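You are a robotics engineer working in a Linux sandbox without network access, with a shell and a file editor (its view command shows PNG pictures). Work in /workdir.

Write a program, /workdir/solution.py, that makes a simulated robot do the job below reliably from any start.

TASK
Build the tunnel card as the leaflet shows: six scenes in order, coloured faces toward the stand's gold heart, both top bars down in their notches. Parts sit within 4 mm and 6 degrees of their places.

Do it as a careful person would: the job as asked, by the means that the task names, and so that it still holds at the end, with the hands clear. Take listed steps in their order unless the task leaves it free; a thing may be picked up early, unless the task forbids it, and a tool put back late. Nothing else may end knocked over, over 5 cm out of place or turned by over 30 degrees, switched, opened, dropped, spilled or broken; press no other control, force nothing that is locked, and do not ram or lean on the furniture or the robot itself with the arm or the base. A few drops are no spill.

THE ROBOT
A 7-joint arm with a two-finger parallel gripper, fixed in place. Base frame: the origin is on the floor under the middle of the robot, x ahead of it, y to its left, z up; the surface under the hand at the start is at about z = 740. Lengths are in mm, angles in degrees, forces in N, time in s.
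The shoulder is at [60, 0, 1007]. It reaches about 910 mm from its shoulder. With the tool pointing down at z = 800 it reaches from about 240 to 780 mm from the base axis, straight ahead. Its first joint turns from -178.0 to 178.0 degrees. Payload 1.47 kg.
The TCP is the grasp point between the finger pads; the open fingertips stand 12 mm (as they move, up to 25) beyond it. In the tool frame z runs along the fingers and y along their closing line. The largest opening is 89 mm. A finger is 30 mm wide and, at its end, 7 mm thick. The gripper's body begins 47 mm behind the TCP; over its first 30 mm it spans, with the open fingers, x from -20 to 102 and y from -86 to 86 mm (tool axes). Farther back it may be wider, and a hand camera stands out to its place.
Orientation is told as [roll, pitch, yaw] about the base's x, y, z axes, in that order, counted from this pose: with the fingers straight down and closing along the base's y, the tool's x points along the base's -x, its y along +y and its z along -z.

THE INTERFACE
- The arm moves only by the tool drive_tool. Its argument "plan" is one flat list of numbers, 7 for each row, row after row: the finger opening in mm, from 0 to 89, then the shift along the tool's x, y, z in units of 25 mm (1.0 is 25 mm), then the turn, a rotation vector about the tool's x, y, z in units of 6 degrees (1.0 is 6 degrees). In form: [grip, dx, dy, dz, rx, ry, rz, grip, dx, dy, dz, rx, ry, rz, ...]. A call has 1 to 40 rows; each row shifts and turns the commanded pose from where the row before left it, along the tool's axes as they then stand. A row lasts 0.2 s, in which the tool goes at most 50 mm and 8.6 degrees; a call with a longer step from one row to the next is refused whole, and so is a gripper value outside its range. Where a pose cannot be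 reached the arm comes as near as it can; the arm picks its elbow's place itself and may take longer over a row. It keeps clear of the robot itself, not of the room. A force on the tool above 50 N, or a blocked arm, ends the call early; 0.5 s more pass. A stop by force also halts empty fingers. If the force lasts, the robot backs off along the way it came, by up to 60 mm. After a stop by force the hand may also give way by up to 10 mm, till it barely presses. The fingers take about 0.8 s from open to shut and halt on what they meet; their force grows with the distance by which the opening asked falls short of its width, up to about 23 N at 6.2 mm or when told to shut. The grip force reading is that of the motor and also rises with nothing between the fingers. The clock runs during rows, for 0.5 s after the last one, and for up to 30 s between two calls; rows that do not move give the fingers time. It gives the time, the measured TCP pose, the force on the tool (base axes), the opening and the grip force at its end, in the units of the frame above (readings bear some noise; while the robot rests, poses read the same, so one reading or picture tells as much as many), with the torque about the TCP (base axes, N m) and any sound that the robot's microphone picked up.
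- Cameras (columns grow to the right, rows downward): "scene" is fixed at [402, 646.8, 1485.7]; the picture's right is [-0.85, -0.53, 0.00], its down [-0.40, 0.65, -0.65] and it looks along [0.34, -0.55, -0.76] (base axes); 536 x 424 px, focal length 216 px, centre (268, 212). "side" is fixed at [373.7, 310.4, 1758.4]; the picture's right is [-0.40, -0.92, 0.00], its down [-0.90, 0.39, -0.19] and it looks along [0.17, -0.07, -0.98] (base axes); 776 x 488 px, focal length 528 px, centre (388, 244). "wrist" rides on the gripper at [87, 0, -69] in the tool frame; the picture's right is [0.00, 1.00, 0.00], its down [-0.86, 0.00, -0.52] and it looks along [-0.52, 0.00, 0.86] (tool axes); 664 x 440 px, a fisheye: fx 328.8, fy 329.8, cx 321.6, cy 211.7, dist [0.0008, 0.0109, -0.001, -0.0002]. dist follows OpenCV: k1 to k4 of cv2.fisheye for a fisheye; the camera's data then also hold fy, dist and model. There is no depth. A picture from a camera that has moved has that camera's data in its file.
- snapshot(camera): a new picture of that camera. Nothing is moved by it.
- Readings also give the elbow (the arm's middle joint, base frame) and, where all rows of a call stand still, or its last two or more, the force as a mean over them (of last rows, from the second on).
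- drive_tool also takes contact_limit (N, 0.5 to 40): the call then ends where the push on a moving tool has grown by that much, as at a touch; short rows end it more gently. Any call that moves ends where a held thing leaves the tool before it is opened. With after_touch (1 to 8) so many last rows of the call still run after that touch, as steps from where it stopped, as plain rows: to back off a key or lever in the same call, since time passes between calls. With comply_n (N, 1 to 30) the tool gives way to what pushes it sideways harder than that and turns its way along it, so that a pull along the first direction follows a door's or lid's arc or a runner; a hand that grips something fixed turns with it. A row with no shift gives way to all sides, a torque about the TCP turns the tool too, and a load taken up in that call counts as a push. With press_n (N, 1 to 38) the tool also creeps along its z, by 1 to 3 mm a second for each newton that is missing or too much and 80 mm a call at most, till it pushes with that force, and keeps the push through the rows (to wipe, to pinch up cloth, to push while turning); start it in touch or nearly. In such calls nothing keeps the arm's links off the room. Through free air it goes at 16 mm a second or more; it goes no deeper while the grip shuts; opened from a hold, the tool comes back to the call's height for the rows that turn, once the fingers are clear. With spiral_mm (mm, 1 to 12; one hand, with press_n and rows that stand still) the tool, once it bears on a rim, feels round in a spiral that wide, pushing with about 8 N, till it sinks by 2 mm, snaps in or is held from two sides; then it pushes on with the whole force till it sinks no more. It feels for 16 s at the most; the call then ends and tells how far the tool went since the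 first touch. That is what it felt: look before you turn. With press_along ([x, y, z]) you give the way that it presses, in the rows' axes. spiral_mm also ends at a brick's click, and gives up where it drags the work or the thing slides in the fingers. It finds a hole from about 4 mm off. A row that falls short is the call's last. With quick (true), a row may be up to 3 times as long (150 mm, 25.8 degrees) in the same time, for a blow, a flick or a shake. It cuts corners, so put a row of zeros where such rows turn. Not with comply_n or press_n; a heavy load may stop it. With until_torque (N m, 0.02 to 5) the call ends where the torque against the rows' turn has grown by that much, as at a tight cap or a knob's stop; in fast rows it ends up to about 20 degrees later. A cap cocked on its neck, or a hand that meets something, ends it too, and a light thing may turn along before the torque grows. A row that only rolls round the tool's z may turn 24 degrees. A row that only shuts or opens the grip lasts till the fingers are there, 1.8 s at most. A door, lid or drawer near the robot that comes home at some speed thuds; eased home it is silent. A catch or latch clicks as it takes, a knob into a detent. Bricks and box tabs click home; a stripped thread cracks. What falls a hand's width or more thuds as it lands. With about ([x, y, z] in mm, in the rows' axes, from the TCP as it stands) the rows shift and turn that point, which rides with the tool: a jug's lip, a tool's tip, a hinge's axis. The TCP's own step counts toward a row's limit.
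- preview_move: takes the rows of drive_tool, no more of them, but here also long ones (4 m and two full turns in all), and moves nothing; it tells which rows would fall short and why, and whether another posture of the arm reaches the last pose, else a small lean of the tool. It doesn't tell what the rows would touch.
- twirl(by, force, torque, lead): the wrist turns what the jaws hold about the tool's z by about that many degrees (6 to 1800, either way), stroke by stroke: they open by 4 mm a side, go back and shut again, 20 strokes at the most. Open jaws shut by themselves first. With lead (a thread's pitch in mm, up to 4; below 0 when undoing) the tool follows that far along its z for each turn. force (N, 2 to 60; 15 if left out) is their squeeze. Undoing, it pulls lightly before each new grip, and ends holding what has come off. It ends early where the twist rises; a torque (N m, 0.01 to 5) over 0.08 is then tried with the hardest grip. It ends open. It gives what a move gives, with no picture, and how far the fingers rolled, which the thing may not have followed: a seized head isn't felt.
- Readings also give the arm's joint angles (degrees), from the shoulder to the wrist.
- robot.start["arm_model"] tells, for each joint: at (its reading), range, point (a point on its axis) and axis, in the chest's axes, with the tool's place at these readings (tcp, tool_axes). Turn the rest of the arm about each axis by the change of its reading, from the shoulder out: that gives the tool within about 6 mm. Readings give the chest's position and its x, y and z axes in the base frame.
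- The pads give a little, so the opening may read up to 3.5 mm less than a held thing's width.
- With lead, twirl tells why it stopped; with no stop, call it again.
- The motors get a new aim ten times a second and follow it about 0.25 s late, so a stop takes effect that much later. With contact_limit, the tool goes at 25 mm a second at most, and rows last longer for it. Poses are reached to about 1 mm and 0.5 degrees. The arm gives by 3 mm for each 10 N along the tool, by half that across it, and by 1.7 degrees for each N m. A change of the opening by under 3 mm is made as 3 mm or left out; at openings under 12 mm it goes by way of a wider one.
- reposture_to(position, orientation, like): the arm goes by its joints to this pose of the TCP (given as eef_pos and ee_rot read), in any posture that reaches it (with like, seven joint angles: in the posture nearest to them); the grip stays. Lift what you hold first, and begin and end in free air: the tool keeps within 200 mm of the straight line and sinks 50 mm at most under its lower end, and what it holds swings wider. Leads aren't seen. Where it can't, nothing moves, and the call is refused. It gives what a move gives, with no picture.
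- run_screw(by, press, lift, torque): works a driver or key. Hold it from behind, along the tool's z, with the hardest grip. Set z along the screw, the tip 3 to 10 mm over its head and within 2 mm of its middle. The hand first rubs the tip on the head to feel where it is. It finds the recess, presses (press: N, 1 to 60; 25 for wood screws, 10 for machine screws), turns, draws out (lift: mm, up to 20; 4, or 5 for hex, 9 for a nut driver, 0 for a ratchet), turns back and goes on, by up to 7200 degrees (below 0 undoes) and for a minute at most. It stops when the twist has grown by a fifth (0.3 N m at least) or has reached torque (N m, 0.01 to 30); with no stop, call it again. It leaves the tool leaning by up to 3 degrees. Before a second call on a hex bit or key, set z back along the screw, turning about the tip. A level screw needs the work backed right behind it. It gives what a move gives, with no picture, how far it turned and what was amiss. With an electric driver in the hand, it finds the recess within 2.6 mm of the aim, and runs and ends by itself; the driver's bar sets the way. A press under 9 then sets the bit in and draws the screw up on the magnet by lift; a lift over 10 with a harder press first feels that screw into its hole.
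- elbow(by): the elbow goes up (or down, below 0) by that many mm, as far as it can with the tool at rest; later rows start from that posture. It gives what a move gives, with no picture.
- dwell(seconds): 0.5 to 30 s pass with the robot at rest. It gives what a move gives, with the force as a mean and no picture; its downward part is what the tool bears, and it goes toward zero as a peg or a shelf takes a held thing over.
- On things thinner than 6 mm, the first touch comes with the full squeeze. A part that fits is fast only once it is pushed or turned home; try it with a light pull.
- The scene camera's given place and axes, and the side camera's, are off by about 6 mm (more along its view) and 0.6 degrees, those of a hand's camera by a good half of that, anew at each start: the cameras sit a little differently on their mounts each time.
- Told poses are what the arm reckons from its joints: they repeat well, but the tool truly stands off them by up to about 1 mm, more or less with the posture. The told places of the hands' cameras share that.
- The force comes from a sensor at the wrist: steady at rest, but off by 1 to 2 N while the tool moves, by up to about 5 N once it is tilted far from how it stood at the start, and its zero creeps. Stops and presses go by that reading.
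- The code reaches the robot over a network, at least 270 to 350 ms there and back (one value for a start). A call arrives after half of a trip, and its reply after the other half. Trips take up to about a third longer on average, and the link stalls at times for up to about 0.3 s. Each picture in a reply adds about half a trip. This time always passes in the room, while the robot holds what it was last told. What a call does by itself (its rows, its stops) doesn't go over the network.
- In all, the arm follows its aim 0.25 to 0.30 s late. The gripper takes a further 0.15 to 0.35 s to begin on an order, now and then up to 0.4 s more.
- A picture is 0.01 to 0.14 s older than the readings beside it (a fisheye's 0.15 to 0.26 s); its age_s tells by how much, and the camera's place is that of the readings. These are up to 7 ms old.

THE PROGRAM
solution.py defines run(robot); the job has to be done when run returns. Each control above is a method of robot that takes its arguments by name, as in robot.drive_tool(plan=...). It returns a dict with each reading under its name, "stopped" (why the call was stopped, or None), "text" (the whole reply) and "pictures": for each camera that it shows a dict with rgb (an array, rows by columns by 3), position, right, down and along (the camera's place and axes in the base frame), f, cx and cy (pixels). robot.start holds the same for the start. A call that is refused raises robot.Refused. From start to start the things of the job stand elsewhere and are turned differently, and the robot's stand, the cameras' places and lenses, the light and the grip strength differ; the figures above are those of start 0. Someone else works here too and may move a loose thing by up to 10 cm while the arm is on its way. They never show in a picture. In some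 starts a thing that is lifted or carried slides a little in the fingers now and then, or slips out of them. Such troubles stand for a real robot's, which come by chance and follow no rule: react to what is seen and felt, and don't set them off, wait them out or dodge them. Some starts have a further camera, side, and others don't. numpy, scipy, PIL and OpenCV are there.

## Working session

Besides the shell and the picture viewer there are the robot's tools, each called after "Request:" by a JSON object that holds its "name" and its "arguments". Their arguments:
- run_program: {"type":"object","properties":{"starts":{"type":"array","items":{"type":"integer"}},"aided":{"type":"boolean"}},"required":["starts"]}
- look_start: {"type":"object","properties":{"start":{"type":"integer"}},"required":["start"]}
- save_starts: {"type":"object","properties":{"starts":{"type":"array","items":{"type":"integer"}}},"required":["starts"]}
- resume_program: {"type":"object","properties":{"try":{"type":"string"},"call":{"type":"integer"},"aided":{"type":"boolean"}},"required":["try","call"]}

Start 0 reads:
time: 0.0
eef_pos: [440.9, -140.7, 1033.0]
ee_rot: [0.0, -0.1, 0.0]
contact_force: [0.0, 0.0, 0.0]
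wrist_torque: [0.0, 0.0, 0.0]
gripper_width: 88.8
gripper_force: 0.0
joint angles: [-45.1, -15.3, 22.0, 120.7, 6.0, 73.6, 154.5]
elbow: [51.9, 35.8, 1301.9]
chest position: [0.0, 0.0, 1007.0]
chest axes: [[1.0, 0.0004, 0.0], [-0.0004, 1.0, 0.0], [0.0, 0.0, 1.0]]
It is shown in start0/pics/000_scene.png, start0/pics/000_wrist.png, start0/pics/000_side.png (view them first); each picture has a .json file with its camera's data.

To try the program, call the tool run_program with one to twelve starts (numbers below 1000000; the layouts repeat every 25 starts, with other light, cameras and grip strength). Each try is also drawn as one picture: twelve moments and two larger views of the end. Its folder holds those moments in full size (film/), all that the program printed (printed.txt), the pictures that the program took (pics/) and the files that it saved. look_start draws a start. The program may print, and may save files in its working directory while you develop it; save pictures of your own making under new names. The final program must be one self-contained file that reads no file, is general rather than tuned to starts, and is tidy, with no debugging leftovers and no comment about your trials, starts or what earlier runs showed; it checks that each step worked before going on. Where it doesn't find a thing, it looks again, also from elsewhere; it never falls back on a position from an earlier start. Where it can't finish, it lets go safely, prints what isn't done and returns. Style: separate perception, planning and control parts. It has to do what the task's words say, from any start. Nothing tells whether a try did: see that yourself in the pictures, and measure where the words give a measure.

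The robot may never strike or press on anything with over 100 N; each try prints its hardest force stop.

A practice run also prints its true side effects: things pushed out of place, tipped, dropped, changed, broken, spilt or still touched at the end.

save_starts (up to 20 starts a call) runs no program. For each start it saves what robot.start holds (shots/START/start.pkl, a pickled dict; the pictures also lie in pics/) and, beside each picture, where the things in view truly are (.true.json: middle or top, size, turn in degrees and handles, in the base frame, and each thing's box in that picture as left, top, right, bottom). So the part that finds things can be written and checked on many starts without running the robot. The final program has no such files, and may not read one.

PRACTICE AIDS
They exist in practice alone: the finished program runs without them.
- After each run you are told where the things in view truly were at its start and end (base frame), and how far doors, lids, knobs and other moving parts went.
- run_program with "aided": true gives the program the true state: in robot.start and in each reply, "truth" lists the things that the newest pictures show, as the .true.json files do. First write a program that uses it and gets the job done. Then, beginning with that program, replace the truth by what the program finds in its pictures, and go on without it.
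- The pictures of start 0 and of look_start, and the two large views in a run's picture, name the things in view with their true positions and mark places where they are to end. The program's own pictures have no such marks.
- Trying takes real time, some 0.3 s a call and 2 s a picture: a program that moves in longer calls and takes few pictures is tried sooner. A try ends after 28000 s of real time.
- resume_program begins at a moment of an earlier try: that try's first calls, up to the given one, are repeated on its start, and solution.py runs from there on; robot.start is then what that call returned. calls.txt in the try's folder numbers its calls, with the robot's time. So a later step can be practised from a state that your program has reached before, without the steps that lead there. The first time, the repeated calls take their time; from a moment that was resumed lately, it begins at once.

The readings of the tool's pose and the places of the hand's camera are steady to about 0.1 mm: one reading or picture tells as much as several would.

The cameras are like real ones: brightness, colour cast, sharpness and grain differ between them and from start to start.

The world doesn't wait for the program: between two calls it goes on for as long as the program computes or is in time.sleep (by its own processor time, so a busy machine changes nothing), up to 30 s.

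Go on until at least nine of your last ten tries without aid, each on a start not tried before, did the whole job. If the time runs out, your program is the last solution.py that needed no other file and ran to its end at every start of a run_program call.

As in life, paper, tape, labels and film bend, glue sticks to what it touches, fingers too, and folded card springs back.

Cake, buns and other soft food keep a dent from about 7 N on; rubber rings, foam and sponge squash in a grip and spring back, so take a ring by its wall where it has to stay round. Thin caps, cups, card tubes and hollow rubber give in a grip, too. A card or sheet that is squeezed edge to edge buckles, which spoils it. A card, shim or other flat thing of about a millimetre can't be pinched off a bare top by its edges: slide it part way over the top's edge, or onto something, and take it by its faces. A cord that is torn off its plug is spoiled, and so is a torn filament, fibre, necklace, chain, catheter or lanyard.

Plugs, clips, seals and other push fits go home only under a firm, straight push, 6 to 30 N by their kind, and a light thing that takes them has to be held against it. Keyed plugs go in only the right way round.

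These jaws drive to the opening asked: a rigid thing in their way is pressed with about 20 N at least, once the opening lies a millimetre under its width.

```bash
cd /workdir; ls -laR . | head -50; cat start0/pics/*.json; nproc; free -g; python3 -c "import cv2, scipy, numpy; print(cv2.__version__, scipy.__version__, numpy.__version__)"
```

```text
.:
total 16
drwxr-xr-x  4 agent agent 4096 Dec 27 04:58 .
drwxr-xr-x 22 root  root  4096 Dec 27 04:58 ..
drwxr-xr-x  2 agent agent 4096 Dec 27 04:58 pics
drwxr-xr-x  3 agent agent 4096 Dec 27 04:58 start0

./pics:
total 8
drwxr-xr-x 2 agent agent 4096 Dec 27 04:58 .
drwxr-xr-x 4 agent agent 4096 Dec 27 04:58 ..

./start0:
total 12
drwxr-xr-x 3 agent agent 4096 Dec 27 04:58 .
drwxr-xr-x 4 agent agent 4096 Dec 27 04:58 ..
drwxr-xr-x 2 agent agent 4096 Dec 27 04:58 pics

./start0/pics:
total 1328
drwxr-xr-x 2 agent agent   4096 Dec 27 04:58 .
drwxr-xr-x 3 agent agent   4096 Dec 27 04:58 ..
-rw-r--r-- 1 agent agent    197 Jan  1  1970 000_scene.json
-rw-r--r-- 1 agent agent 326072 Jan  1  1970 000_scene.png
-rw-r--r-- 1 agent agent    197 Jan  1  1970 000_side.json
-rw-r--r-- 1 agent agent 568210 Jan  1  1970 000_side.png
-rw-r--r-- 1 agent agent    268 Jan  1  1970 000_wrist.json
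-rw-r--r-- 1 agent agent 438526 Jan  1  1970 000_wrist.png
{"position": [402.0, 646.8, 1485.7], "right": [-0.8478, -0.5303, 0.0], "down": [-0.4047, 0.6471, -0.6461], "along": [0.3426, -0.5478, -0.7632], "f": 215.5, "cx": 268.0, "cy": 212.0, "age_s": 0.051}{"position": [373.7, 310.4, 1758.4], "right": [-0.3969, -0.9179, 0.0], "down": [-0.9018, 0.3899, -0.1862], "along": [0.1709, -0.0739, -0.9825], "f": 527.7, "cx": 388.0, "cy": 244.0, "age_s": 0.044}{"position": [353.6, -140.4, 1102.1], "right": [0.0002, 1.0, 0.0], "down": [0.8548, -0.0002, 0.5189], "along": [0.5189, -0.0001, -0.8548], "f": 328.8, "cx": 321.6, "cy": 211.7, "fy": 329.8, "dist": [0.0008, 0.0109, -0.001, -0.0002], "model": "fisheye", "age_s": 0.194}2
               total        used        free      shared  buff/cache   available
Mem:               3           0           3           0           0           3
Swap:              0           0           0
4.12.0 1.16.1 2.3.5
```

View /workdir/start0/pics/000_scene.png

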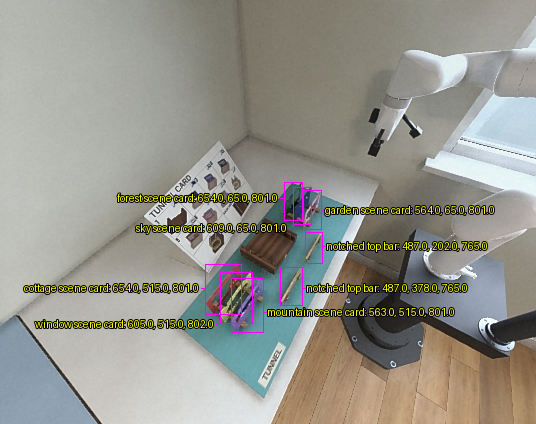

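View /workdir/start0/pics/000_wrist.png

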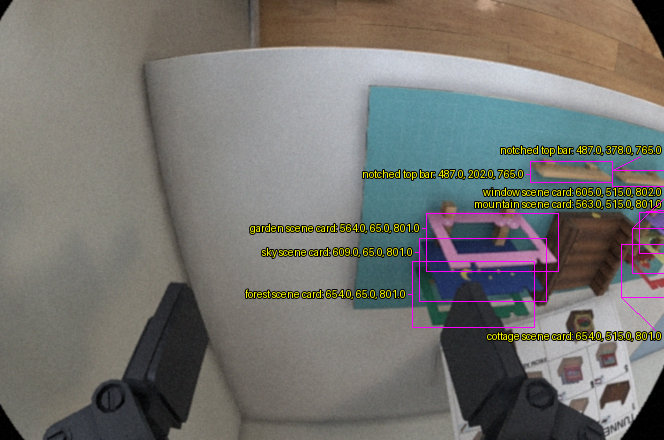

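View /workdir/start0/pics/000_side.png

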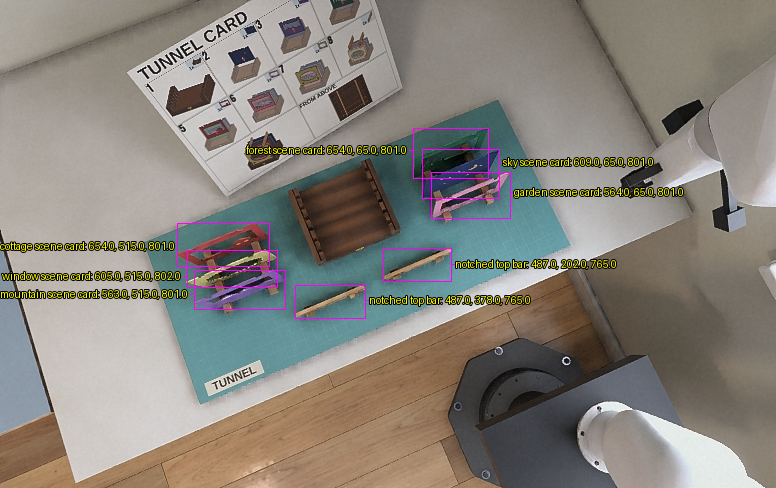

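Request:
{"name": "save_starts", "arguments": {"starts": [0,1,2,3,4,5,6,7,8,9,10,11,12]}}

```text
shots/0: start.pkl, pics/000_scene.true.json, pics/000_wrist.true.json, pics/000_side.true.json
shots/1: start.pkl, pics/000_scene.true.json, pics/000_wrist.true.json, pics/000_side.true.json
shots/2: start.pkl, pics/000_scene.true.json, pics/000_wrist.true.json, pics/000_side.true.json
shots/3: start.pkl, pics/000_scene.true.json, pics/000_wrist.true.json, pics/000_side.true.json
shots/4: start.pkl, pics/000_scene.true.json, pics/000_wrist.true.json, pics/000_side.true.json
shots/5: start.pkl, pics/000_scene.true.json, pics/000_wrist.true.json, pics/000_side.true.json
shots/6: start.pkl, pics/000_scene.true.json, pics/000_wrist.true.json, pics/000_side.true.json
shots/7: start.pkl, pics/000_scene.true.json, pics/000_wrist.true.json, pics/000_side.true.json
shots/8: start.pkl, pics/000_scene.true.json, pics/000_wrist.true.json, pics/000_side.true.json
shots/9: start.pkl, pics/000_scene.true.json, pics/000_wrist.true.json, pics/000_side.true.json
shots/10: start.pkl, pics/000_scene.true.json, pics/000_wrist.true.json, pics/000_side.true.json
shots/11: start.pkl, pics/000_scene.true.json, pics/000_wrist.true.json, pics/000_side.true.json
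shots/12: start.pkl, pics/000_scene.true.json, pics/000_wrist.true.json, pics/000_side.true.json
```

Request:
{"name": "look_start", "arguments": {"start": 1}}

```text
time: 0.0
eef_pos: [332.7, 138.5, 997.9]
ee_rot: [-0.1, 0.0, 0.1]
contact_force: [0.0, 0.0, 0.0]
wrist_torque: [0.0, 0.0, 0.0]
gripper_width: 88.7
gripper_force: 0.0
joint angles: [59.8, -38.3, -26.3, 141.7, -16.6, 74.3, -136.8]
elbow: [7.0, -137.0, 1265.9]
chest position: [-0.0, 0.1, 1007.1]
chest axes: [[1.0, 0.0004, 0.0], [-0.0004, 1.0, 0.0], [0.0, 0.0, 1.0]]
pictures: runs/002_start1/pics/000_scene.png, runs/002_start1/pics/000_wrist.png, runs/002_start1/pics/000_side.png
```

```bash
cd /workdir; ls -R shots/0 runs; cat shots/0/pics/000_side.true.json; echo; python3 -c "
import pickle
d=pickle.load(open('shots/0/start.pkl','rb'))
for k,v in d.items():
    if k=='pictures':
        for c,p in v.items(): print(c,{a:(b if a!='rgb' else b.shape) for a,b in p.items()})
    else: print(k,v)
"
```

```text
runs:
002_start1

runs/002_start1:
pics

runs/002_start1/pics:
000_scene.json
000_scene.png
000_side.json
000_side.png
000_wrist.json
000_wrist.png

shots/0:
pics
start.pkl

shots/0/pics:
000_scene.json
000_scene.png
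000_scene.true.json
000_side.json
000_side.png
000_side.true.json
000_wrist.json
000_wrist.png
000_wrist.true.json
{"time_s": 0.0, "things": [{"name": "sky scene card", "centre": [609.0, 65.0, 801.0], "size": [144.0, 2.0, 105.0], "yaw": -90.0, "tilt": 2, "foot_top_z": [749.0, 854.0], "box": [422, 149, 499, 198]}, {"name": "mountain scene card", "centre": [563.0, 515.0, 801.0], "size": [144.0, 2.0, 105.0], "yaw": -90.0, "tilt": 2, "foot_top_z": [749.0, 854.0], "box": [194, 270, 285, 309]}, {"name": "forest scene card", "centre": [654.0, 65.0, 801.0], "size": [144.0, 2.0, 105.0], "yaw": -90.0, "tilt": 2, "foot_top_z": [749.0, 854.0], "box": [413, 128, 488, 178]}, {"name": "cottage scene card", "centre": [654.0, 515.0, 801.0], "size": [144.0, 2.0, 105.0], "yaw": -90.0, "tilt": 2, "foot_top_z": [749.0, 854.0], "box": [177, 223, 269, 266]}, {"name": "garden scene card", "centre": [564.0, 65.0, 801.0], "size": [144.0, 2.0, 105.0], "yaw": -90.0, "tilt": 2, "foot_top_z": [749.0, 854.0], "box": [431, 172, 510, 218]}, {"name": "window scene card", "centre": [605.0, 515.0, 802.0], "size": [144.0, 2.0, 105.0], "yaw": -90.0, "tilt": 2, "foot_top_z": [749.0, 854.0], "box": [187, 250, 277, 287]}, {"name": "notched top bar", "centre": [487.0, 378.0, 765.0], "size": [6.0, 136.0, 32.0], "yaw": 0.0, "tilt": 0, "foot_top_z": [749.0, 781.0], "box": [295, 285, 365, 318]}, {"name": "notched top bar", "centre": [487.0, 202.0, 765.0], "size": [6.0, 136.0, 32.0], "yaw": 0.0, "tilt": 0, "foot_top_z": [749.0, 781.0], "box": [383, 248, 451, 281]}]}
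stopped None
text time: 0.0
eef_pos: [440.9, -140.7, 1033.0]
ee_rot: [0.0, -0.1, 0.0]
contact_force: [0.0, 0.0, 0.0]
wrist_torque: [0.0, 0.0, 0.0]
gripper_width: 88.8
gripper_force: 0.0
joint angles: [-45.1, -15.3, 22.0, 120.7, 6.0, 73.6, 154.5]
elbow: [51.9, 35.8, 1301.9]
chest position: [0.0, 0.0, 1007.0]
chest axes: [[1.0, 0.0004, 0.0], [-0.0004, 1.0, 0.0], [0.0, 0.0, 1.0]]
time 0.0
eef_pos [440.9, -140.7, 1033.0]
ee_rot [0.0, -0.1, 0.0]
contact_force [0.0, 0.0, 0.0]
wrist_torque [0.0, 0.0, 0.0]
gripper_width 88.8
gripper_force 0.0
joint angles [-45.1, -15.3, 22.0, 120.7, 6.0, 73.6, 154.5]
elbow [51.9, 35.8, 1301.9]
chest position [0.0, 0.0, 1007.0]
chest axes [[1.0, 0.0004, 0.0], [-0.0004, 1.0, 0.0], [0.0, 0.0, 1.0]]
scene {'position': array([ 402. ,  646.8, 1485.7]), 'right': array([-0.8478, -0.5303,  0.    ]), 'down': array([-0.4047,  0.6471, -0.6461]), 'along': array([ 0.3426, -0.5478, -0.7632]), 'f': 215.5, 'cx': 268.0, 'cy': 212.0, 'age_s': 0.051, 'rgb': (424, 536, 3)}
wrist {'position': array([ 353.6, -140.4, 1102.1]), 'right': array([2.e-04, 1.e+00, 0.e+00]), 'down': array([ 8.548e-01, -2.000e-04,  5.189e-01]), 'along': array([ 5.189e-01, -1.000e-04, -8.548e-01]), 'f': 328.8, 'cx': 321.6, 'cy': 211.7, 'fy': 329.8, 'dist': array([ 0.0008,  0.0109, -0.001 , -0.0002]), 'model': 'fisheye', 'age_s': 0.194, 'rgb': (440, 664, 3)}
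side {'position': array([ 373.7,  310.4, 1758.4]), 'right': array([-0.3969, -0.9179,  0.    ]), 'down': array([-0.9018,  0.3899, -0.1862]), 'along': array([ 0.1709, -0.0739, -0.9825]), 'f': 527.7, 'cx': 388.0, 'cy': 244.0, 'age_s': 0.044, 'rgb': (488, 776, 3)}
arm_model {'at': [-45.12, -15.34, 22.01, 120.73, 5.96, 73.57, 154.46], 'range': [[-175.0, 175.0], [-116.0, 118.0], [-175.0, 175.0], [-3.0, 181.0], [-175.0, 175.0], [-95.0, 178.0], [-175.0, 175.0]], 'point': [[60.0, 0.0, 0.0], [60.0, 0.0, 0.0], [5.3, 54.9, 282.6], [52.4, 35.5, 295.4], [372.0, -108.1, 272.8], [372.0, -108.1, 272.8], [440.7, -140.8, 175.9]], 'axis': [[0.0, 0.0, 1.0], [0.7086, 0.7056, 0.0], [-0.1866, 0.1874, 0.9644], [0.4019, 0.9103, -0.0991], [0.866, -0.4131, -0.2819], [0.4307, 0.9025, 0.0005], [0.001, 0.0, -1.0]], 'slides': [False, False, False, False, False, False, False], 'tcp': [440.9, -140.8, 26.1], 'tool_axes': [[-1.0, -0.0005, -0.001], [-0.0005, 1.0, 0.0], [0.001, 0.0, -1.0]]}
```

View /workdir/runs/002_start1/pics/000_side.png

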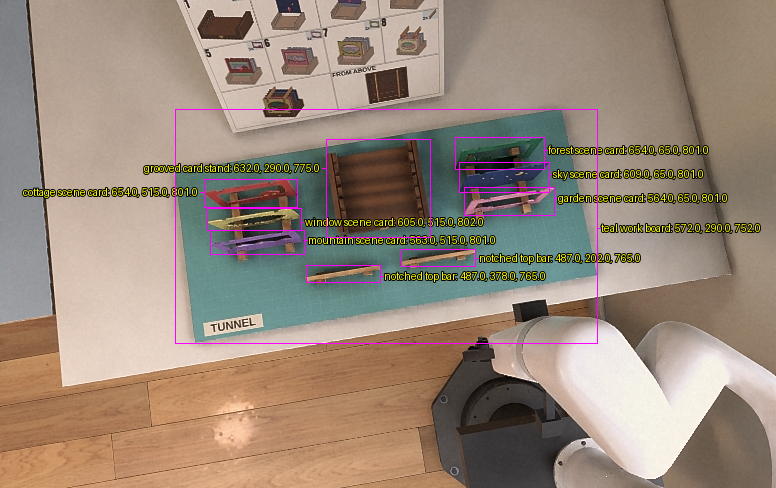

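View /workdir/runs/002_start1/pics/000_wrist.png

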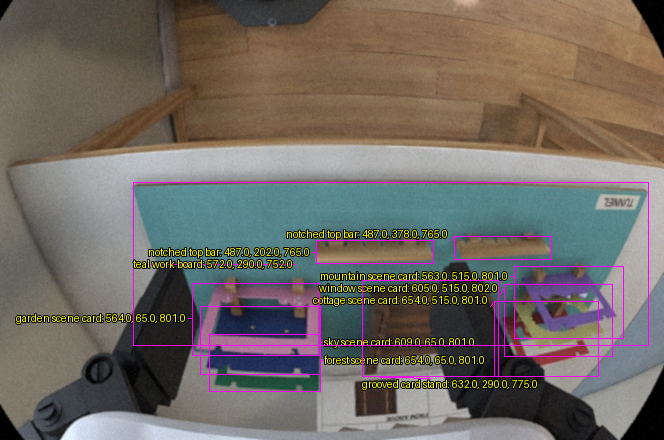

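Request:
{"name": "save_starts", "arguments": {"starts": [13,14,15,16,17,18,19,20,21,22,23,24]}}

```text
shots/13: start.pkl, pics/000_scene.true.json, pics/000_wrist.true.json, pics/000_side.true.json
shots/14: start.pkl, pics/000_scene.true.json, pics/000_wrist.true.json, pics/000_side.true.json
shots/15: start.pkl, pics/000_scene.true.json, pics/000_wrist.true.json, pics/000_side.true.json
shots/16: start.pkl, pics/000_scene.true.json, pics/000_wrist.true.json, pics/000_side.true.json
shots/17: start.pkl, pics/000_scene.true.json, pics/000_wrist.true.json, pics/000_side.true.json
shots/18: start.pkl, pics/000_scene.true.json, pics/000_wrist.true.json, pics/000_side.true.json
shots/19: start.pkl, pics/000_scene.true.json, pics/000_wrist.true.json, pics/000_side.true.json
shots/20: start.pkl, pics/000_scene.true.json, pics/000_wrist.true.json, pics/000_side.true.json
shots/21: start.pkl, pics/000_scene.true.json, pics/000_wrist.true.json, pics/000_side.true.json
shots/22: start.pkl, pics/000_scene.true.json, pics/000_wrist.true.json, pics/000_side.true.json
shots/23: start.pkl, pics/000_scene.true.json, pics/000_wrist.true.json, pics/000_side.true.json
shots/24: start.pkl, pics/000_scene.true.json, pics/000_wrist.true.json, pics/000_side.true.json
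```

```bash
cd /workdir; cat > summ.py <<'E'
import pickle,json,glob,sys
for s in range(25):
    try: d=pickle.load(open(f'shots/{s}/start.pkl','rb'))
    except: continue
    th={}
    for f in glob.glob(f'shots/{s}/pics/*.true.json'):
        for t in json.load(open(f))['things']:
            th[(t['name'],tuple(t.get('centre',t.get('top',[]))))]=t
    print('==',s,d['eef_pos'],d['ee_rot'],d['chest position'],list(d['pictures']), [ (round(p['f']),p['rgb'].shape[:2]) for p in d['pictures'].values()])
    for k in sorted(th):
        t=th[k]; print('   ',k[0][:14],k[1],t['size'],t['yaw'],t['tilt'],t['foot_top_z'], {a:b for a,b in t.items() if a not in('name','centre','size','yaw','tilt','foot_top_z','box')} or '')
E
python3 summ.py | head -150
```

```text
== 0 [440.9, -140.7, 1033.0] [0.0, -0.1, 0.0] [0.0, 0.0, 1007.0] ['scene', 'wrist', 'side'] [(216, (424, 536)), (329, (440, 664)), (528, (488, 776))]
    cottage scene  (654.0, 515.0, 801.0) [144.0, 2.0, 105.0] -90.0 2 [749.0, 854.0] 
    forest scene c (654.0, 65.0, 801.0) [144.0, 2.0, 105.0] -90.0 2 [749.0, 854.0] 
    garden scene c (564.0, 65.0, 801.0) [144.0, 2.0, 105.0] -90.0 2 [749.0, 854.0] 
    mountain scene (563.0, 515.0, 801.0) [144.0, 2.0, 105.0] -90.0 2 [749.0, 854.0] 
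    notched top ba (487.0, 202.0, 765.0) [6.0, 136.0, 32.0] 0.0 0 [749.0, 781.0] 
    notched top ba (487.0, 378.0, 765.0) [6.0, 136.0, 32.0] 0.0 0 [749.0, 781.0] 
    sky scene card (609.0, 65.0, 801.0) [144.0, 2.0, 105.0] -90.0 2 [749.0, 854.0] 
    window scene c (605.0, 515.0, 802.0) [144.0, 2.0, 105.0] -90.0 2 [749.0, 854.0] 
== 1 [332.7, 138.5, 997.9] [-0.1, 0.0, 0.1] [-0.0, 0.1, 1007.1] ['scene', 'wrist', 'side'] [(248, (424, 536)), (329, (440, 664)), (533, (488, 776))]
    cottage scene  (654.0, 515.0, 801.0) [144.0, 2.0, 105.0] -90.0 2 [749.0, 854.0] 
    forest scene c (654.0, 65.0, 801.0) [144.0, 2.0, 105.0] -90.0 2 [749.0, 854.0] 
    garden scene c (564.0, 65.0, 801.0) [144.0, 2.0, 105.0] -90.0 2 [749.0, 854.0] 
    grooved card s (632.0, 290.0, 775.0) [168.0, 148.0, 52.0] -90.0 0 [749.0, 801.0] 
    mountain scene (563.0, 515.0, 801.0) [144.0, 2.0, 105.0] -90.0 2 [749.0, 854.0] 
    notched top ba (487.0, 202.0, 765.0) [6.0, 136.0, 32.0] 0.0 0 [749.0, 781.0] 
    notched top ba (487.0, 378.0, 765.0) [6.0, 136.0, 32.0] 0.0 0 [749.0, 781.0] 
    sky scene card (609.0, 65.0, 801.0) [144.0, 2.0, 105.0] -90.0 2 [749.0, 854.0] 
    teal work boar (572.0, 290.0, 752.0) [760.0, 330.0, 25.0] -90.0 0 [740.0, 765.0] 
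    window scene c (605.0, 515.0, 802.0) [144.0, 2.0, 105.0] -90.0 2 [749.0, 854.0] 
== 2 [382.0, -2.0, 1092.2] [-0.1, -0.1, 0.1] [0.1, 0.1, 1007.0] ['scene', 'wrist', 'side'] [(208, (424, 536)), (329, (440, 664)), (573, (488, 776))]
    cottage scene  (654.0, 515.0, 801.0) [144.0, 2.0, 105.0] -90.0 2 [749.0, 854.0] 
    forest scene c (654.0, 65.0, 801.0) [144.0, 2.0, 105.0] -90.0 2 [749.0, 854.0] 
    garden scene c (564.0, 65.0, 801.0) [144.0, 2.0, 105.0] -90.0 2 [749.0, 854.0] 
    mountain scene (563.0, 515.0, 801.0) [144.0, 2.0, 105.0] -90.0 2 [749.0, 854.0] 
    notched top ba (487.0, 202.0, 765.0) [6.0, 136.0, 32.0] 0.0 0 [749.0, 781.0] 
    notched top ba (487.0, 378.0, 765.0) [6.0, 136.0, 32.0] 0.0 0 [749.0, 781.0] 
    sky scene card (609.0, 65.0, 801.0) [144.0, 2.0, 105.0] -90.0 2 [749.0, 854.0] 
    window scene c (605.0, 515.0, 802.0) [144.0, 2.0, 105.0] -90.0 2 [749.0, 854.0] 
== 3 [370.8, 276.5, 1079.5] [-0.1, 0.0, 0.1] [-0.1, -0.0, 1007.1] ['scene', 'wrist', 'side'] [(216, (424, 536)), (329, (440, 664)), (505, (488, 776))]
    cottage scene  (654.0, 515.0, 801.0) [144.0, 2.0, 105.0] -90.0 2 [749.0, 854.0] 
    forest scene c (654.0, 65.0, 801.0) [144.0, 2.0, 105.0] -90.0 2 [749.0, 854.0] 
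    garden scene c (564.0, 65.0, 801.0) [144.0, 2.0, 105.0] -90.0 2 [749.0, 854.0] 
    grooved card s (632.0, 290.0, 775.0) [168.0, 148.0, 52.0] -90.0 0 [749.0, 801.0] 
    mountain scene (563.0, 515.0, 801.0) [144.0, 2.0, 105.0] -90.0 2 [749.0, 854.0] 
    notched top ba (487.0, 202.0, 765.0) [6.0, 136.0, 32.0] 0.0 0 [749.0, 781.0] 
    notched top ba (487.0, 378.0, 765.0) [6.0, 136.0, 32.0] 0.0 0 [749.0, 781.0] 
    sky scene card (609.0, 65.0, 801.0) [144.0, 2.0, 105.0] -90.0 2 [749.0, 854.0] 
    teal work boar (572.0, 290.0, 752.0) [760.0, 330.0, 25.0] -90.0 0 [740.0, 765.0] 
    window scene c (605.0, 515.0, 802.0) [144.0, 2.0, 105.0] -90.0 2 [749.0, 854.0] 
== 4 [250.5, 295.5, 1001.8] [0.0, 0.0, 0.1] [-0.1, 0.1, 1007.1] ['scene', 'wrist', 'side'] [(260, (424, 536)), (329, (440, 664)), (670, (488, 776))]
    cottage scene  (654.0, 415.0, 801.0) [144.0, 2.0, 105.0] -90.0 2 [749.0, 854.0] 
    forest scene c (654.0, -35.0, 801.0) [144.0, 2.0, 105.0] -90.0 2 [749.0, 854.0] 
    garden scene c (564.0, -35.0, 801.0) [144.0, 2.0, 105.0] -90.0 2 [749.0, 854.0] 
    mountain scene (564.0, 415.0, 801.0) [144.0, 2.0, 105.0] -90.0 2 [749.0, 854.0] 
    notched top ba (487.0, 102.0, 765.0) [6.0, 136.0, 32.0] 0.0 0 [749.0, 781.0] 
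    notched top ba (487.0, 278.0, 765.0) [6.0, 136.0, 32.0] 0.0 0 [749.0, 781.0] 
    sky scene card (609.0, -35.0, 801.0) [144.0, 2.0, 105.0] -90.0 2 [749.0, 854.0] 
    teal work boar (572.0, 190.0, 752.0) [760.0, 330.0, 25.0] -90.0 0 [740.0, 765.0] 
    window scene c (605.0, 415.0, 802.0) [144.0, 2.0, 105.0] -90.0 2 [749.0, 854.0] 
== 5 [468.7, -205.8, 1041.1] [0.0, 0.0, 0.0] [0.1, 0.0, 1007.1] ['scene', 'wrist', 'side'] [(260, (424, 536)), (329, (440, 664)), (580, (488, 776))]
    cottage scene  (604.0, 415.0, 801.0) [144.0, 2.0, 105.0] -90.0 2 [749.0, 854.0] 
    forest scene c (604.0, -35.0, 801.0) [144.0, 2.0, 105.0] -90.0 2 [749.0, 854.0] 
    garden scene c (514.0, -35.0, 801.0) [144.0, 2.0, 105.0] -90.0 2 [749.0, 854.0] 
    mountain scene (514.0, 415.0, 801.0) [144.0, 2.0, 105.0] -90.0 2 [749.0, 854.0] 
    notched top ba (437.0, 102.0, 765.0) [6.0, 136.0, 32.0] 0.0 0 [749.0, 781.0] 
    notched top ba (437.0, 278.0, 765.0) [6.0, 136.0, 32.0] 0.0 0 [749.0, 781.0] 
    sky scene card (559.0, -35.0, 801.0) [144.0, 2.0, 105.0] -90.0 2 [749.0, 854.0] 
    window scene c (555.0, 415.0, 802.0) [144.0, 2.0, 105.0] -90.0 2 [749.0, 854.0] 
== 6 [420.4, -194.2, 1059.3] [0.0, 0.0, -0.1] [0.0, 0.0, 1007.0] ['scene', 'wrist', 'side'] [(239, (424, 536)), (329, (440, 664)), (579, (488, 776))]
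    cottage scene  (654.0, 415.0, 801.0) [144.0, 2.0, 105.0] -90.0 2 [749.0, 854.0] 
    forest scene c (654.0, -35.0, 801.0) [144.0, 2.0, 105.0] -90.0 2 [749.0, 854.0] 
    garden scene c (564.0, -35.0, 801.0) [144.0, 2.0, 105.0] -90.0 2 [749.0, 854.0] 
    mountain scene (564.0, 415.0, 801.0) [144.0, 2.0, 105.0] -90.0 2 [749.0, 854.0] 
    notched top ba (487.0, 102.0, 765.0) [6.0, 136.0, 32.0] 0.0 0 [749.0, 781.0] 
    notched top ba (487.0, 278.0, 765.0) [6.0, 136.0, 32.0] 0.0 0 [749.0, 781.0] 
    sky scene card (609.0, -35.0, 801.0) [144.0, 2.0, 105.0] -90.0 2 [749.0, 854.0] 
    window scene c (605.0, 415.0, 802.0) [144.0, 2.0, 105.0] -90.0 2 [749.0, 854.0] 
== 7 [402.1, 253.8, 1064.6] [0.0, 0.0, 0.1] [-0.0, 0.1, 1007.1] ['scene', 'wrist', 'side'] [(226, (424, 536)), (329, (440, 664)), (559, (488, 776))]
    cottage scene  (654.0, 415.0, 801.0) [144.0, 2.0, 105.0] -90.0 2 [749.0, 854.0] 
    forest scene c (654.0, -35.0, 801.0) [144.0, 2.0, 105.0] -90.0 2 [749.0, 854.0] 
    garden scene c (564.0, -35.0, 801.0) [144.0, 2.0, 105.0] -90.0 2 [749.0, 854.0] 
    grooved card s (632.0, 190.0, 775.0) [168.0, 148.0, 52.0] -90.0 0 [749.0, 801.0] 
    mountain scene (564.0, 415.0, 801.0) [144.0, 2.0, 105.0] -90.0 2 [749.0, 854.0] 
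    notched top ba (487.0, 102.0, 765.0) [6.0, 136.0, 32.0] 0.0 0 [749.0, 781.0] 
    notched top ba (487.0, 278.0, 765.0) [6.0, 136.0, 32.0] 0.0 0 [749.0, 781.0] 
    sky scene card (609.0, -35.0, 801.0) [144.0, 2.0, 105.0] -90.0 2 [749.0, 854.0] 
    teal work boar (572.0, 190.0, 752.0) [760.0, 330.0, 25.0] -90.0 0 [740.0, 765.0] 
    window scene c (605.0, 415.0, 802.0) [144.0, 2.0, 105.0] -90.0 2 [749.0, 854.0] 
== 8 [369.6, 360.3, 1078.3] [0.0, 0.0, 0.0] [0.1, -0.0, 1007.1] ['scene', 'wrist', 'side'] [(253, (424, 536)), (329, (440, 664)), (570, (488, 776))]
    cottage scene  (654.0, 465.0, 801.0) [144.0, 2.0, 105.0] -90.0 2 [749.0, 854.0] 
    forest scene c (654.0, 15.0, 801.0) [144.0, 2.0, 105.0] -90.0 2 [749.0, 854.0] 
    garden scene c (564.0, 15.0, 801.0) [144.0, 2.0, 105.0] -90.0 2 [749.0, 854.0] 
    grooved card s (632.0, 240.0, 775.0) [168.0, 148.0, 52.0] -90.0 0 [749.0, 801.0] 
    mountain scene (564.0, 465.0, 801.0) [144.0, 2.0, 105.0] -90.0 2 [749.0, 854.0] 
    notched top ba (487.0, 152.0, 765.0) [6.0, 136.0, 32.0] 0.0 0 [749.0, 781.0] 
    notched top ba (487.0, 328.0, 765.0) [6.0, 136.0, 32.0] 0.0 0 [749.0, 781.0] 
    sky scene card (609.0, 15.0, 801.0) [144.0, 2.0, 105.0] -90.0 2 [749.0, 854.0] 
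    teal work boar (572.0, 240.0, 752.0) [760.0, 330.0, 25.0] -90.0 0 [740.0, 765.0] 
    window scene c (605.0, 465.0, 802.0) [144.0, 2.0, 105.0] -90.0 2 [749.0, 854.0] 
== 9 [433.5, -149.6, 1068.8] [0.0, 0.1, 0.1] [-0.0, -0.0, 1007.1] ['scene', 'wrist', 'side'] [(203, (424, 536)), (329, (440, 664)), (670, (488, 776))]
    cottage scene  (554.0, 565.0, 801.0) [144.0, 2.0, 105.0] -90.0 2 [749.0, 854.0] 
    forest scene c (554.0, 115.0, 801.0) [144.0, 2.0, 105.0] -90.0 2 [749.0, 854.0] 
    garden scene c (464.0, 115.0, 801.0) [144.0, 2.0, 105.0] -90.0 2 [749.0, 854.0] 
    mountain scene (463.0, 565.0, 801.0) [144.0, 2.0, 105.0] -90.0 2 [749.0, 854.0] 
    notched top ba (387.0, 252.0, 765.0) [6.0, 136.0, 32.0] 0.0 0 [749.0, 781.0] 
    notched top ba (387.0, 428.0, 765.0) [6.0, 136.0, 32.0] 0.0 0 [749.0, 781.0] 
    sky scene card (509.0, 115.0, 801.0) [144.0, 2.0, 105.0] -90.0 2 [749.0, 854.0] 
    window scene c (505.0, 565.0, 802.0) [144.0, 2.0, 105.0] -90.0 2 [749.0, 854.0] 
== 10 [412.7, -146.8, 1038.6] [0.0, 0.0, 0.0] [0.0, 0.0, 1007.0] ['scene', 'wrist', 'side'] [(227, (424, 536)), (329, (440, 664)), (670, (488, 776))]
    cottage scene  (654.0, 415.0, 801.0) [144.0, 2.0, 105.0] -90.0 2 [749.0, 854.0] 
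    forest scene c (654.0, -35.0, 801.0) [144.0, 2.0, 105.0] -90.0 2 [749.0, 854.0] 
    garden scene c (564.0, -35.0, 801.0) [144.0, 2.0, 105.0] -90.0 2 [749.0, 854.0] 
    mountain scene (564.0, 415.0, 801.0) [144.0, 2.0, 105.0] -90.0 2 [749.0, 854.0] 
    notched top ba (487.0, 102.0, 765.0) [6.0, 136.0, 32.0] 0.0 0 [749.0, 781.0] 
    notched top ba (487.0, 278.0, 765.0) [6.0, 136.0, 32.0] 0.0 0 [749.0, 781.0] 
    sky scene card (609.0, -35.0, 801.0) [144.0, 2.0, 105.0] -90.0 2 [749.0, 854.0] 
    window scene c (605.0, 415.0, 802.0) [144.0, 2.0, 105.0] -90.0 2 [749.0, 854.0] 
== 11 [438.4, 305.0, 1056.4] [0.0, 0.0, 0.0] [0.2, -0.0, 1006.9] ['scene', 'wrist', 'side'] [(249, (424, 536)), (329, (440, 664)), (670, (488, 776))]
    cottage scene  (554.0, 565.0, 801.0) [144.0, 2.0, 105.0] -90.0 2 [749.0, 854.0] 
    forest scene c (554.0, 115.0, 801.0) [144.0, 2.0, 105.0] -90.0 2 [749.0, 854.0] 
    garden scene c (464.0, 115.0, 801.0) [144.0, 2.0, 105.0] -90.0 2 [749.0, 854.0] 
    grooved card s (532.0, 340.0, 775.0) [168.0, 148.0, 52.0] -90.0 0 [749.0, 801.0] 
    mountain scene (464.0, 565.0, 801.0) [144.0, 2.0, 105.0] -90.0 2 [749.0, 854.0] 
    notched top ba (387.0, 252.0, 765.0) [6.0, 136.0, 32.0] 0.0 0 [749.0, 781.0] 
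    notched top ba (387.0, 428.0, 765.0) [6.0, 136.0, 32.0] 0.0 0 [749.0, 781.0] 
    sky scene card (509.0, 115.0, 801.0) [144.0, 2.0, 105.0] -90.0 2 [749.0, 854.0] 
    teal work boar (472.0, 340.0, 752.0) [760.0, 330.0, 25.0] -90.0 0 [740.0, 765.0] 
    tunnel card le (800.0, 327.0, 873.0) [420.0, 193.0, 265.0] -82.0 0 [740.0, 1005.0] 
    window scene c (505.0, 565.0, 802.0) [144.0, 2.0, 105.0] -90.0 2 [749.0, 854.0] 
== 12 [391.8, 9.0, 1064.4] [0.1, 0.1, 0.0] [-0.1, 0.0, 1007.1] ['scene', 'wrist', 'side'] [(217, (424, 536)), (329, (440, 664)), (550, (488, 776))]
    cottage scene  (704.0, 415.0, 801.0) [144.0, 2.0, 105.0] -90.0 2 [749.0, 854.0] 
    forest scene c (704.0, -35.0, 801.0) [144.0, 2.0, 105.0] -90.0 2 [749.0, 854.0] 
    garden scene c (614.0, -35.0, 801.0) [144.0, 2.0, 105.0] -90.0 2 [749.0, 854.0] 
    mountain scene (614.0, 415.0, 801.0) [144.0, 2.0, 105.0] -90.0 2 [749.0, 854.0] 
    notched top ba (537.0, 102.0, 765.0) [6.0, 136.0, 32.0] 0.0 0 [749.0, 781.0] 
    notched top ba (537.0, 278.0, 765.0) [6.0, 136.0, 32.0] 0.0 0 [749.0, 781.0] 
    sky scene card (659.0, -35.0, 801.0) [144.0, 2.0, 105.0] -90.0 2 [749.0, 854.0] 
    teal work boar (622.0, 190.0, 752.0) [760.0, 330.0, 25.0] -90.0 0 [740.0, 765.0] 
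    window scene c (655.0, 415.0, 802.0) [144.0, 2.0, 105.0] -90.0 2 [749.0, 854.0] 
== 13 [472.6, 248.5, 1007.4] [0.0, 0.0, 0.0] [0.0, -0.0, 1006.9] ['scene', 'wrist', 'side'] [(230, (424, 536)), (329, (440, 664)), (670, (488, 776))]
    cottage scene  (554.0, 415.0, 801.0) [144.0, 2.0, 105.0] -90.0 2 [749.0, 854.0] 
    forest scene c (554.0, -35.0, 801.0) [144.0, 2.0, 105.0] -90.0 2 [749.0, 854.0] 
    garden scene c (464.0, -35.0, 801.0) [144.0, 2.0, 105.0] -90.0 2 [749.0, 854.0] 
    grooved card s (532.0, 190.0, 775.0) [168.0, 148.0, 52.0] -90.0 0 [749.0, 801.0] 
    mountain scene (464.0, 415.0, 801.0) [144.0, 2.0, 105.0] -90.0 2 [749.0, 854.0] 
    notched top ba (387.0, 102.0, 765.0) [6.0, 136.0, 32.0] 0.0 0 [749.0, 781.0] 
    notched top ba (387.0, 278.0, 765.0) [6.0, 136.0, 32.0] 0.0 0 [749.0, 781.0] 
    sky scene card (509.0, -35.0, 801.0) [144.0, 2.0, 105.0] -90.0 2 [749.0, 854.0] 
    teal work boar (472.0, 190.0, 752.0) [760.0, 330.0, 25.0] -90.0 0 [740.0, 765.0] 
    tunnel card le (796.0, 164.0, 873.0) [420.0, 193.0, 265.0] -79.0 0 [740.0, 1005.0] 
    window scene c (505.0, 415.0, 802.0) [144.0, 2.0, 105.0] -90.0 2 [749.0, 854.0] 
== 14 [475.5, 31.4, 1039.2] [0.0, -0.1, 0.1] [0.1, -0.1, 1007.1] ['scene', 'wrist', 'side'] [(267, (424, 536)), (329, (440, 664)), (534, (488, 776))]
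    cottage scene  (554.0, 415.0, 801.0) [144.0, 2.0, 105.0] -90.0 2 [749.0, 854.0] 
    forest scene c (554.0, -35.0, 801.0) [144.0, 2.0, 105.0] -90.0 2 [749.0, 854.0] 
    garden scene c (464.0, -35.0, 801.0) [144.0, 2.0, 105.0] -90.0 2 [749.0, 854.0] 
    grooved card s (532.0, 190.0, 775.0) [168.0, 148.0, 52.0] -90.0 0 [749.0, 801.0] 
    mountain scene (464.0, 415.0, 801.0) [144.0, 2.0, 105.0] -90.0 2 [749.0, 854.0] 
    notched top ba (387.0, 102.0, 765.0) [6.0, 136.0, 32.0] 0.0 0 [749.0, 781.0] 
    notched top ba (387.0, 278.0, 765.0) [6.0, 136.0, 32.0] 0.0 0 [749.0, 781.0] 
```

```bash
cd /workdir; python3 summ.py | grep -E "==|sky|window|leaf|card le" | tail -42; python3 - <<'E'
import cv2,numpy as np,pickle
for cam,sc in(('side',0.5),('scene',0.72),('wrist',0.58)):
    ims=[]
    for s in range(25):
        d=pickle.load(open(f'shots/{s}/start.pkl','rb'))
        im=d['pictures'][cam]['rgb'][...,::-1] if cam in d['pictures'] else np.zeros((488,776,3),np.uint8)
        im=cv2.resize(im,None,fx=sc,fy=sc,interpolation=cv2.INTER_AREA)
        cv2.putText(im,str(s),(5,20),0,0.7,(0,255,255),2)
        ims.append(im)
    cv2.imwrite(f'pics/all_{cam}.png',np.vstack([np.hstack(ims[i*5:i*5+5]) for i in range(5)]))
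E
```

```text
== 12 [391.8, 9.0, 1064.4] [0.1, 0.1, 0.0] [-0.1, 0.0, 1007.1] ['scene', 'wrist', 'side'] [(217, (424, 536)), (329, (440, 664)), (550, (488, 776))]
    sky scene card (659.0, -35.0, 801.0) [144.0, 2.0, 105.0] -90.0 2 [749.0, 854.0] 
    window scene c (655.0, 415.0, 802.0) [144.0, 2.0, 105.0] -90.0 2 [749.0, 854.0] 
== 13 [472.6, 248.5, 1007.4] [0.0, 0.0, 0.0] [0.0, -0.0, 1006.9] ['scene', 'wrist', 'side'] [(230, (424, 536)), (329, (440, 664)), (670, (488, 776))]
    sky scene card (509.0, -35.0, 801.0) [144.0, 2.0, 105.0] -90.0 2 [749.0, 854.0] 
    tunnel card le (796.0, 164.0, 873.0) [420.0, 193.0, 265.0] -79.0 0 [740.0, 1005.0] 
    window scene c (505.0, 415.0, 802.0) [144.0, 2.0, 105.0] -90.0 2 [749.0, 854.0] 
== 14 [475.5, 31.4, 1039.2] [0.0, -0.1, 0.1] [0.1, -0.1, 1007.1] ['scene', 'wrist', 'side'] [(267, (424, 536)), (329, (440, 664)), (534, (488, 776))]
    sky scene card (509.0, -35.0, 801.0) [144.0, 2.0, 105.0] -90.0 2 [749.0, 854.0] 
    tunnel card le (770.0, 149.0, 873.0) [420.0, 193.0, 265.0] -86.0 0 [740.0, 1005.0] 
    window scene c (505.0, 415.0, 802.0) [144.0, 2.0, 105.0] -90.0 2 [749.0, 854.0] 
== 15 [384.6, -148.4, 1052.9] [0.0, 0.0, 0.1] [0.1, -0.0, 1007.2] ['scene', 'wrist', 'side'] [(238, (424, 536)), (329, (440, 664)), (558, (488, 776))]
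    sky scene card (509.0, 115.0, 801.0) [144.0, 2.0, 105.0] -90.0 2 [749.0, 854.0] 
    window scene c (505.0, 565.0, 802.0) [144.0, 2.0, 105.0] -90.0 2 [749.0, 854.0] 
== 16 [392.7, 67.6, 1063.2] [0.0, 0.0, 0.0] [-0.0, -0.0, 1007.0] ['scene', 'wrist', 'side'] [(237, (424, 536)), (329, (440, 664)), (554, (488, 776))]
    sky scene card (509.0, 65.0, 801.0) [144.0, 2.0, 105.0] -90.0 2 [749.0, 854.0] 
    window scene c (505.0, 515.0, 802.0) [144.0, 2.0, 105.0] -90.0 2 [749.0, 854.0] 
== 17 [446.7, -240.3, 1013.7] [0.0, 0.0, 0.0] [0.0, -0.1, 1007.0] ['scene', 'wrist', 'side'] [(191, (424, 536)), (329, (440, 664)), (629, (488, 776))]
    sky scene card (559.0, 15.0, 801.0) [144.0, 2.0, 105.0] -90.0 2 [749.0, 854.0] 
    window scene c (555.0, 465.0, 802.0) [144.0, 2.0, 105.0] -90.0 2 [749.0, 854.0] 
== 18 [424.6, 81.8, 1081.1] [0.0, 0.0, 0.0] [0.2, 0.0, 1007.1] ['scene', 'wrist', 'side'] [(185, (424, 536)), (329, (440, 664)), (578, (488, 776))]
    sky scene card (609.0, 65.0, 801.0) [144.0, 2.0, 105.0] -90.0 2 [749.0, 854.0] 
    window scene c (605.0, 515.0, 802.0) [144.0, 2.0, 105.0] -90.0 2 [749.0, 854.0] 
== 19 [341.9, 337.2, 1055.7] [0.0, 0.0, 0.1] [0.1, -0.1, 1007.0] ['scene', 'wrist', 'side'] [(269, (424, 536)), (329, (440, 664)), (670, (488, 776))]
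    sky scene card (559.0, 15.0, 801.0) [144.0, 2.0, 105.0] -90.0 2 [749.0, 854.0] 
    window scene c (555.0, 465.0, 802.0) [144.0, 2.0, 105.0] -90.0 2 [749.0, 854.0] 
== 20 [391.3, -23.2, 1102.6] [0.0, 0.0, 0.0] [-0.3, -0.0, 1006.8] ['scene', 'wrist', 'side'] [(204, (424, 536)), (329, (440, 664)), (590, (488, 776))]
    sky scene card (609.0, 65.0, 801.0) [144.0, 2.0, 105.0] -90.0 2 [749.0, 854.0] 
    window scene c (605.0, 515.0, 802.0) [144.0, 2.0, 105.0] -90.0 2 [749.0, 854.0] 
== 21 [517.0, 62.0, 1009.8] [-0.1, -0.1, 0.0] [0.1, 0.0, 1007.1] ['scene', 'wrist', 'side'] [(243, (424, 536)), (329, (440, 664)), (670, (488, 776))]
    sky scene card (609.0, 65.0, 801.0) [144.0, 2.0, 105.0] -90.0 2 [749.0, 854.0] 
    window scene c (605.0, 515.0, 802.0) [144.0, 2.0, 105.0] -90.0 2 [749.0, 854.0] 
== 22 [142.7, 360.8, 1035.1] [0.0, 0.0, -0.1] [-0.0, -0.1, 1007.2] ['scene', 'wrist', 'side'] [(232, (424, 536)), (329, (440, 664)), (670, (488, 776))]
    sky scene card (509.0, 115.0, 801.0) [144.0, 2.0, 105.0] -90.0 2 [749.0, 854.0] 
    window scene c (505.0, 565.0, 802.0) [144.0, 2.0, 105.0] -90.0 2 [749.0, 854.0] 
== 23 [354.8, 384.2, 1034.8] [0.0, 0.1, 0.0] [0.0, -0.0, 1007.0] ['scene', 'wrist', 'side'] [(242, (424, 536)), (329, (440, 664)), (624, (488, 776))]
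    sky scene card (559.0, -35.0, 801.0) [144.0, 2.0, 105.0] -90.0 2 [749.0, 854.0] 
    window scene c (555.0, 415.0, 802.0) [144.0, 2.0, 105.0] -90.0 2 [749.0, 854.0] 
== 24 [449.8, 105.1, 1017.9] [0.0, 0.0, 0.2] [-0.1, -0.0, 1007.1] ['scene', 'wrist', 'side'] [(250, (424, 536)), (329, (440, 664)), (534, (488, 776))]
    sky scene card (559.0, 65.0, 801.0) [144.0, 2.0, 105.0] -90.0 2 [749.0, 854.0] 
    tunnel card le (819.0, 173.0, 873.0) [420.0, 193.0, 265.0] -93.0 0 [740.0, 1005.0] 
    window scene c (555.0, 515.0, 802.0) [144.0, 2.0, 105.0] -90.0 2 [749.0, 854.0] 
```

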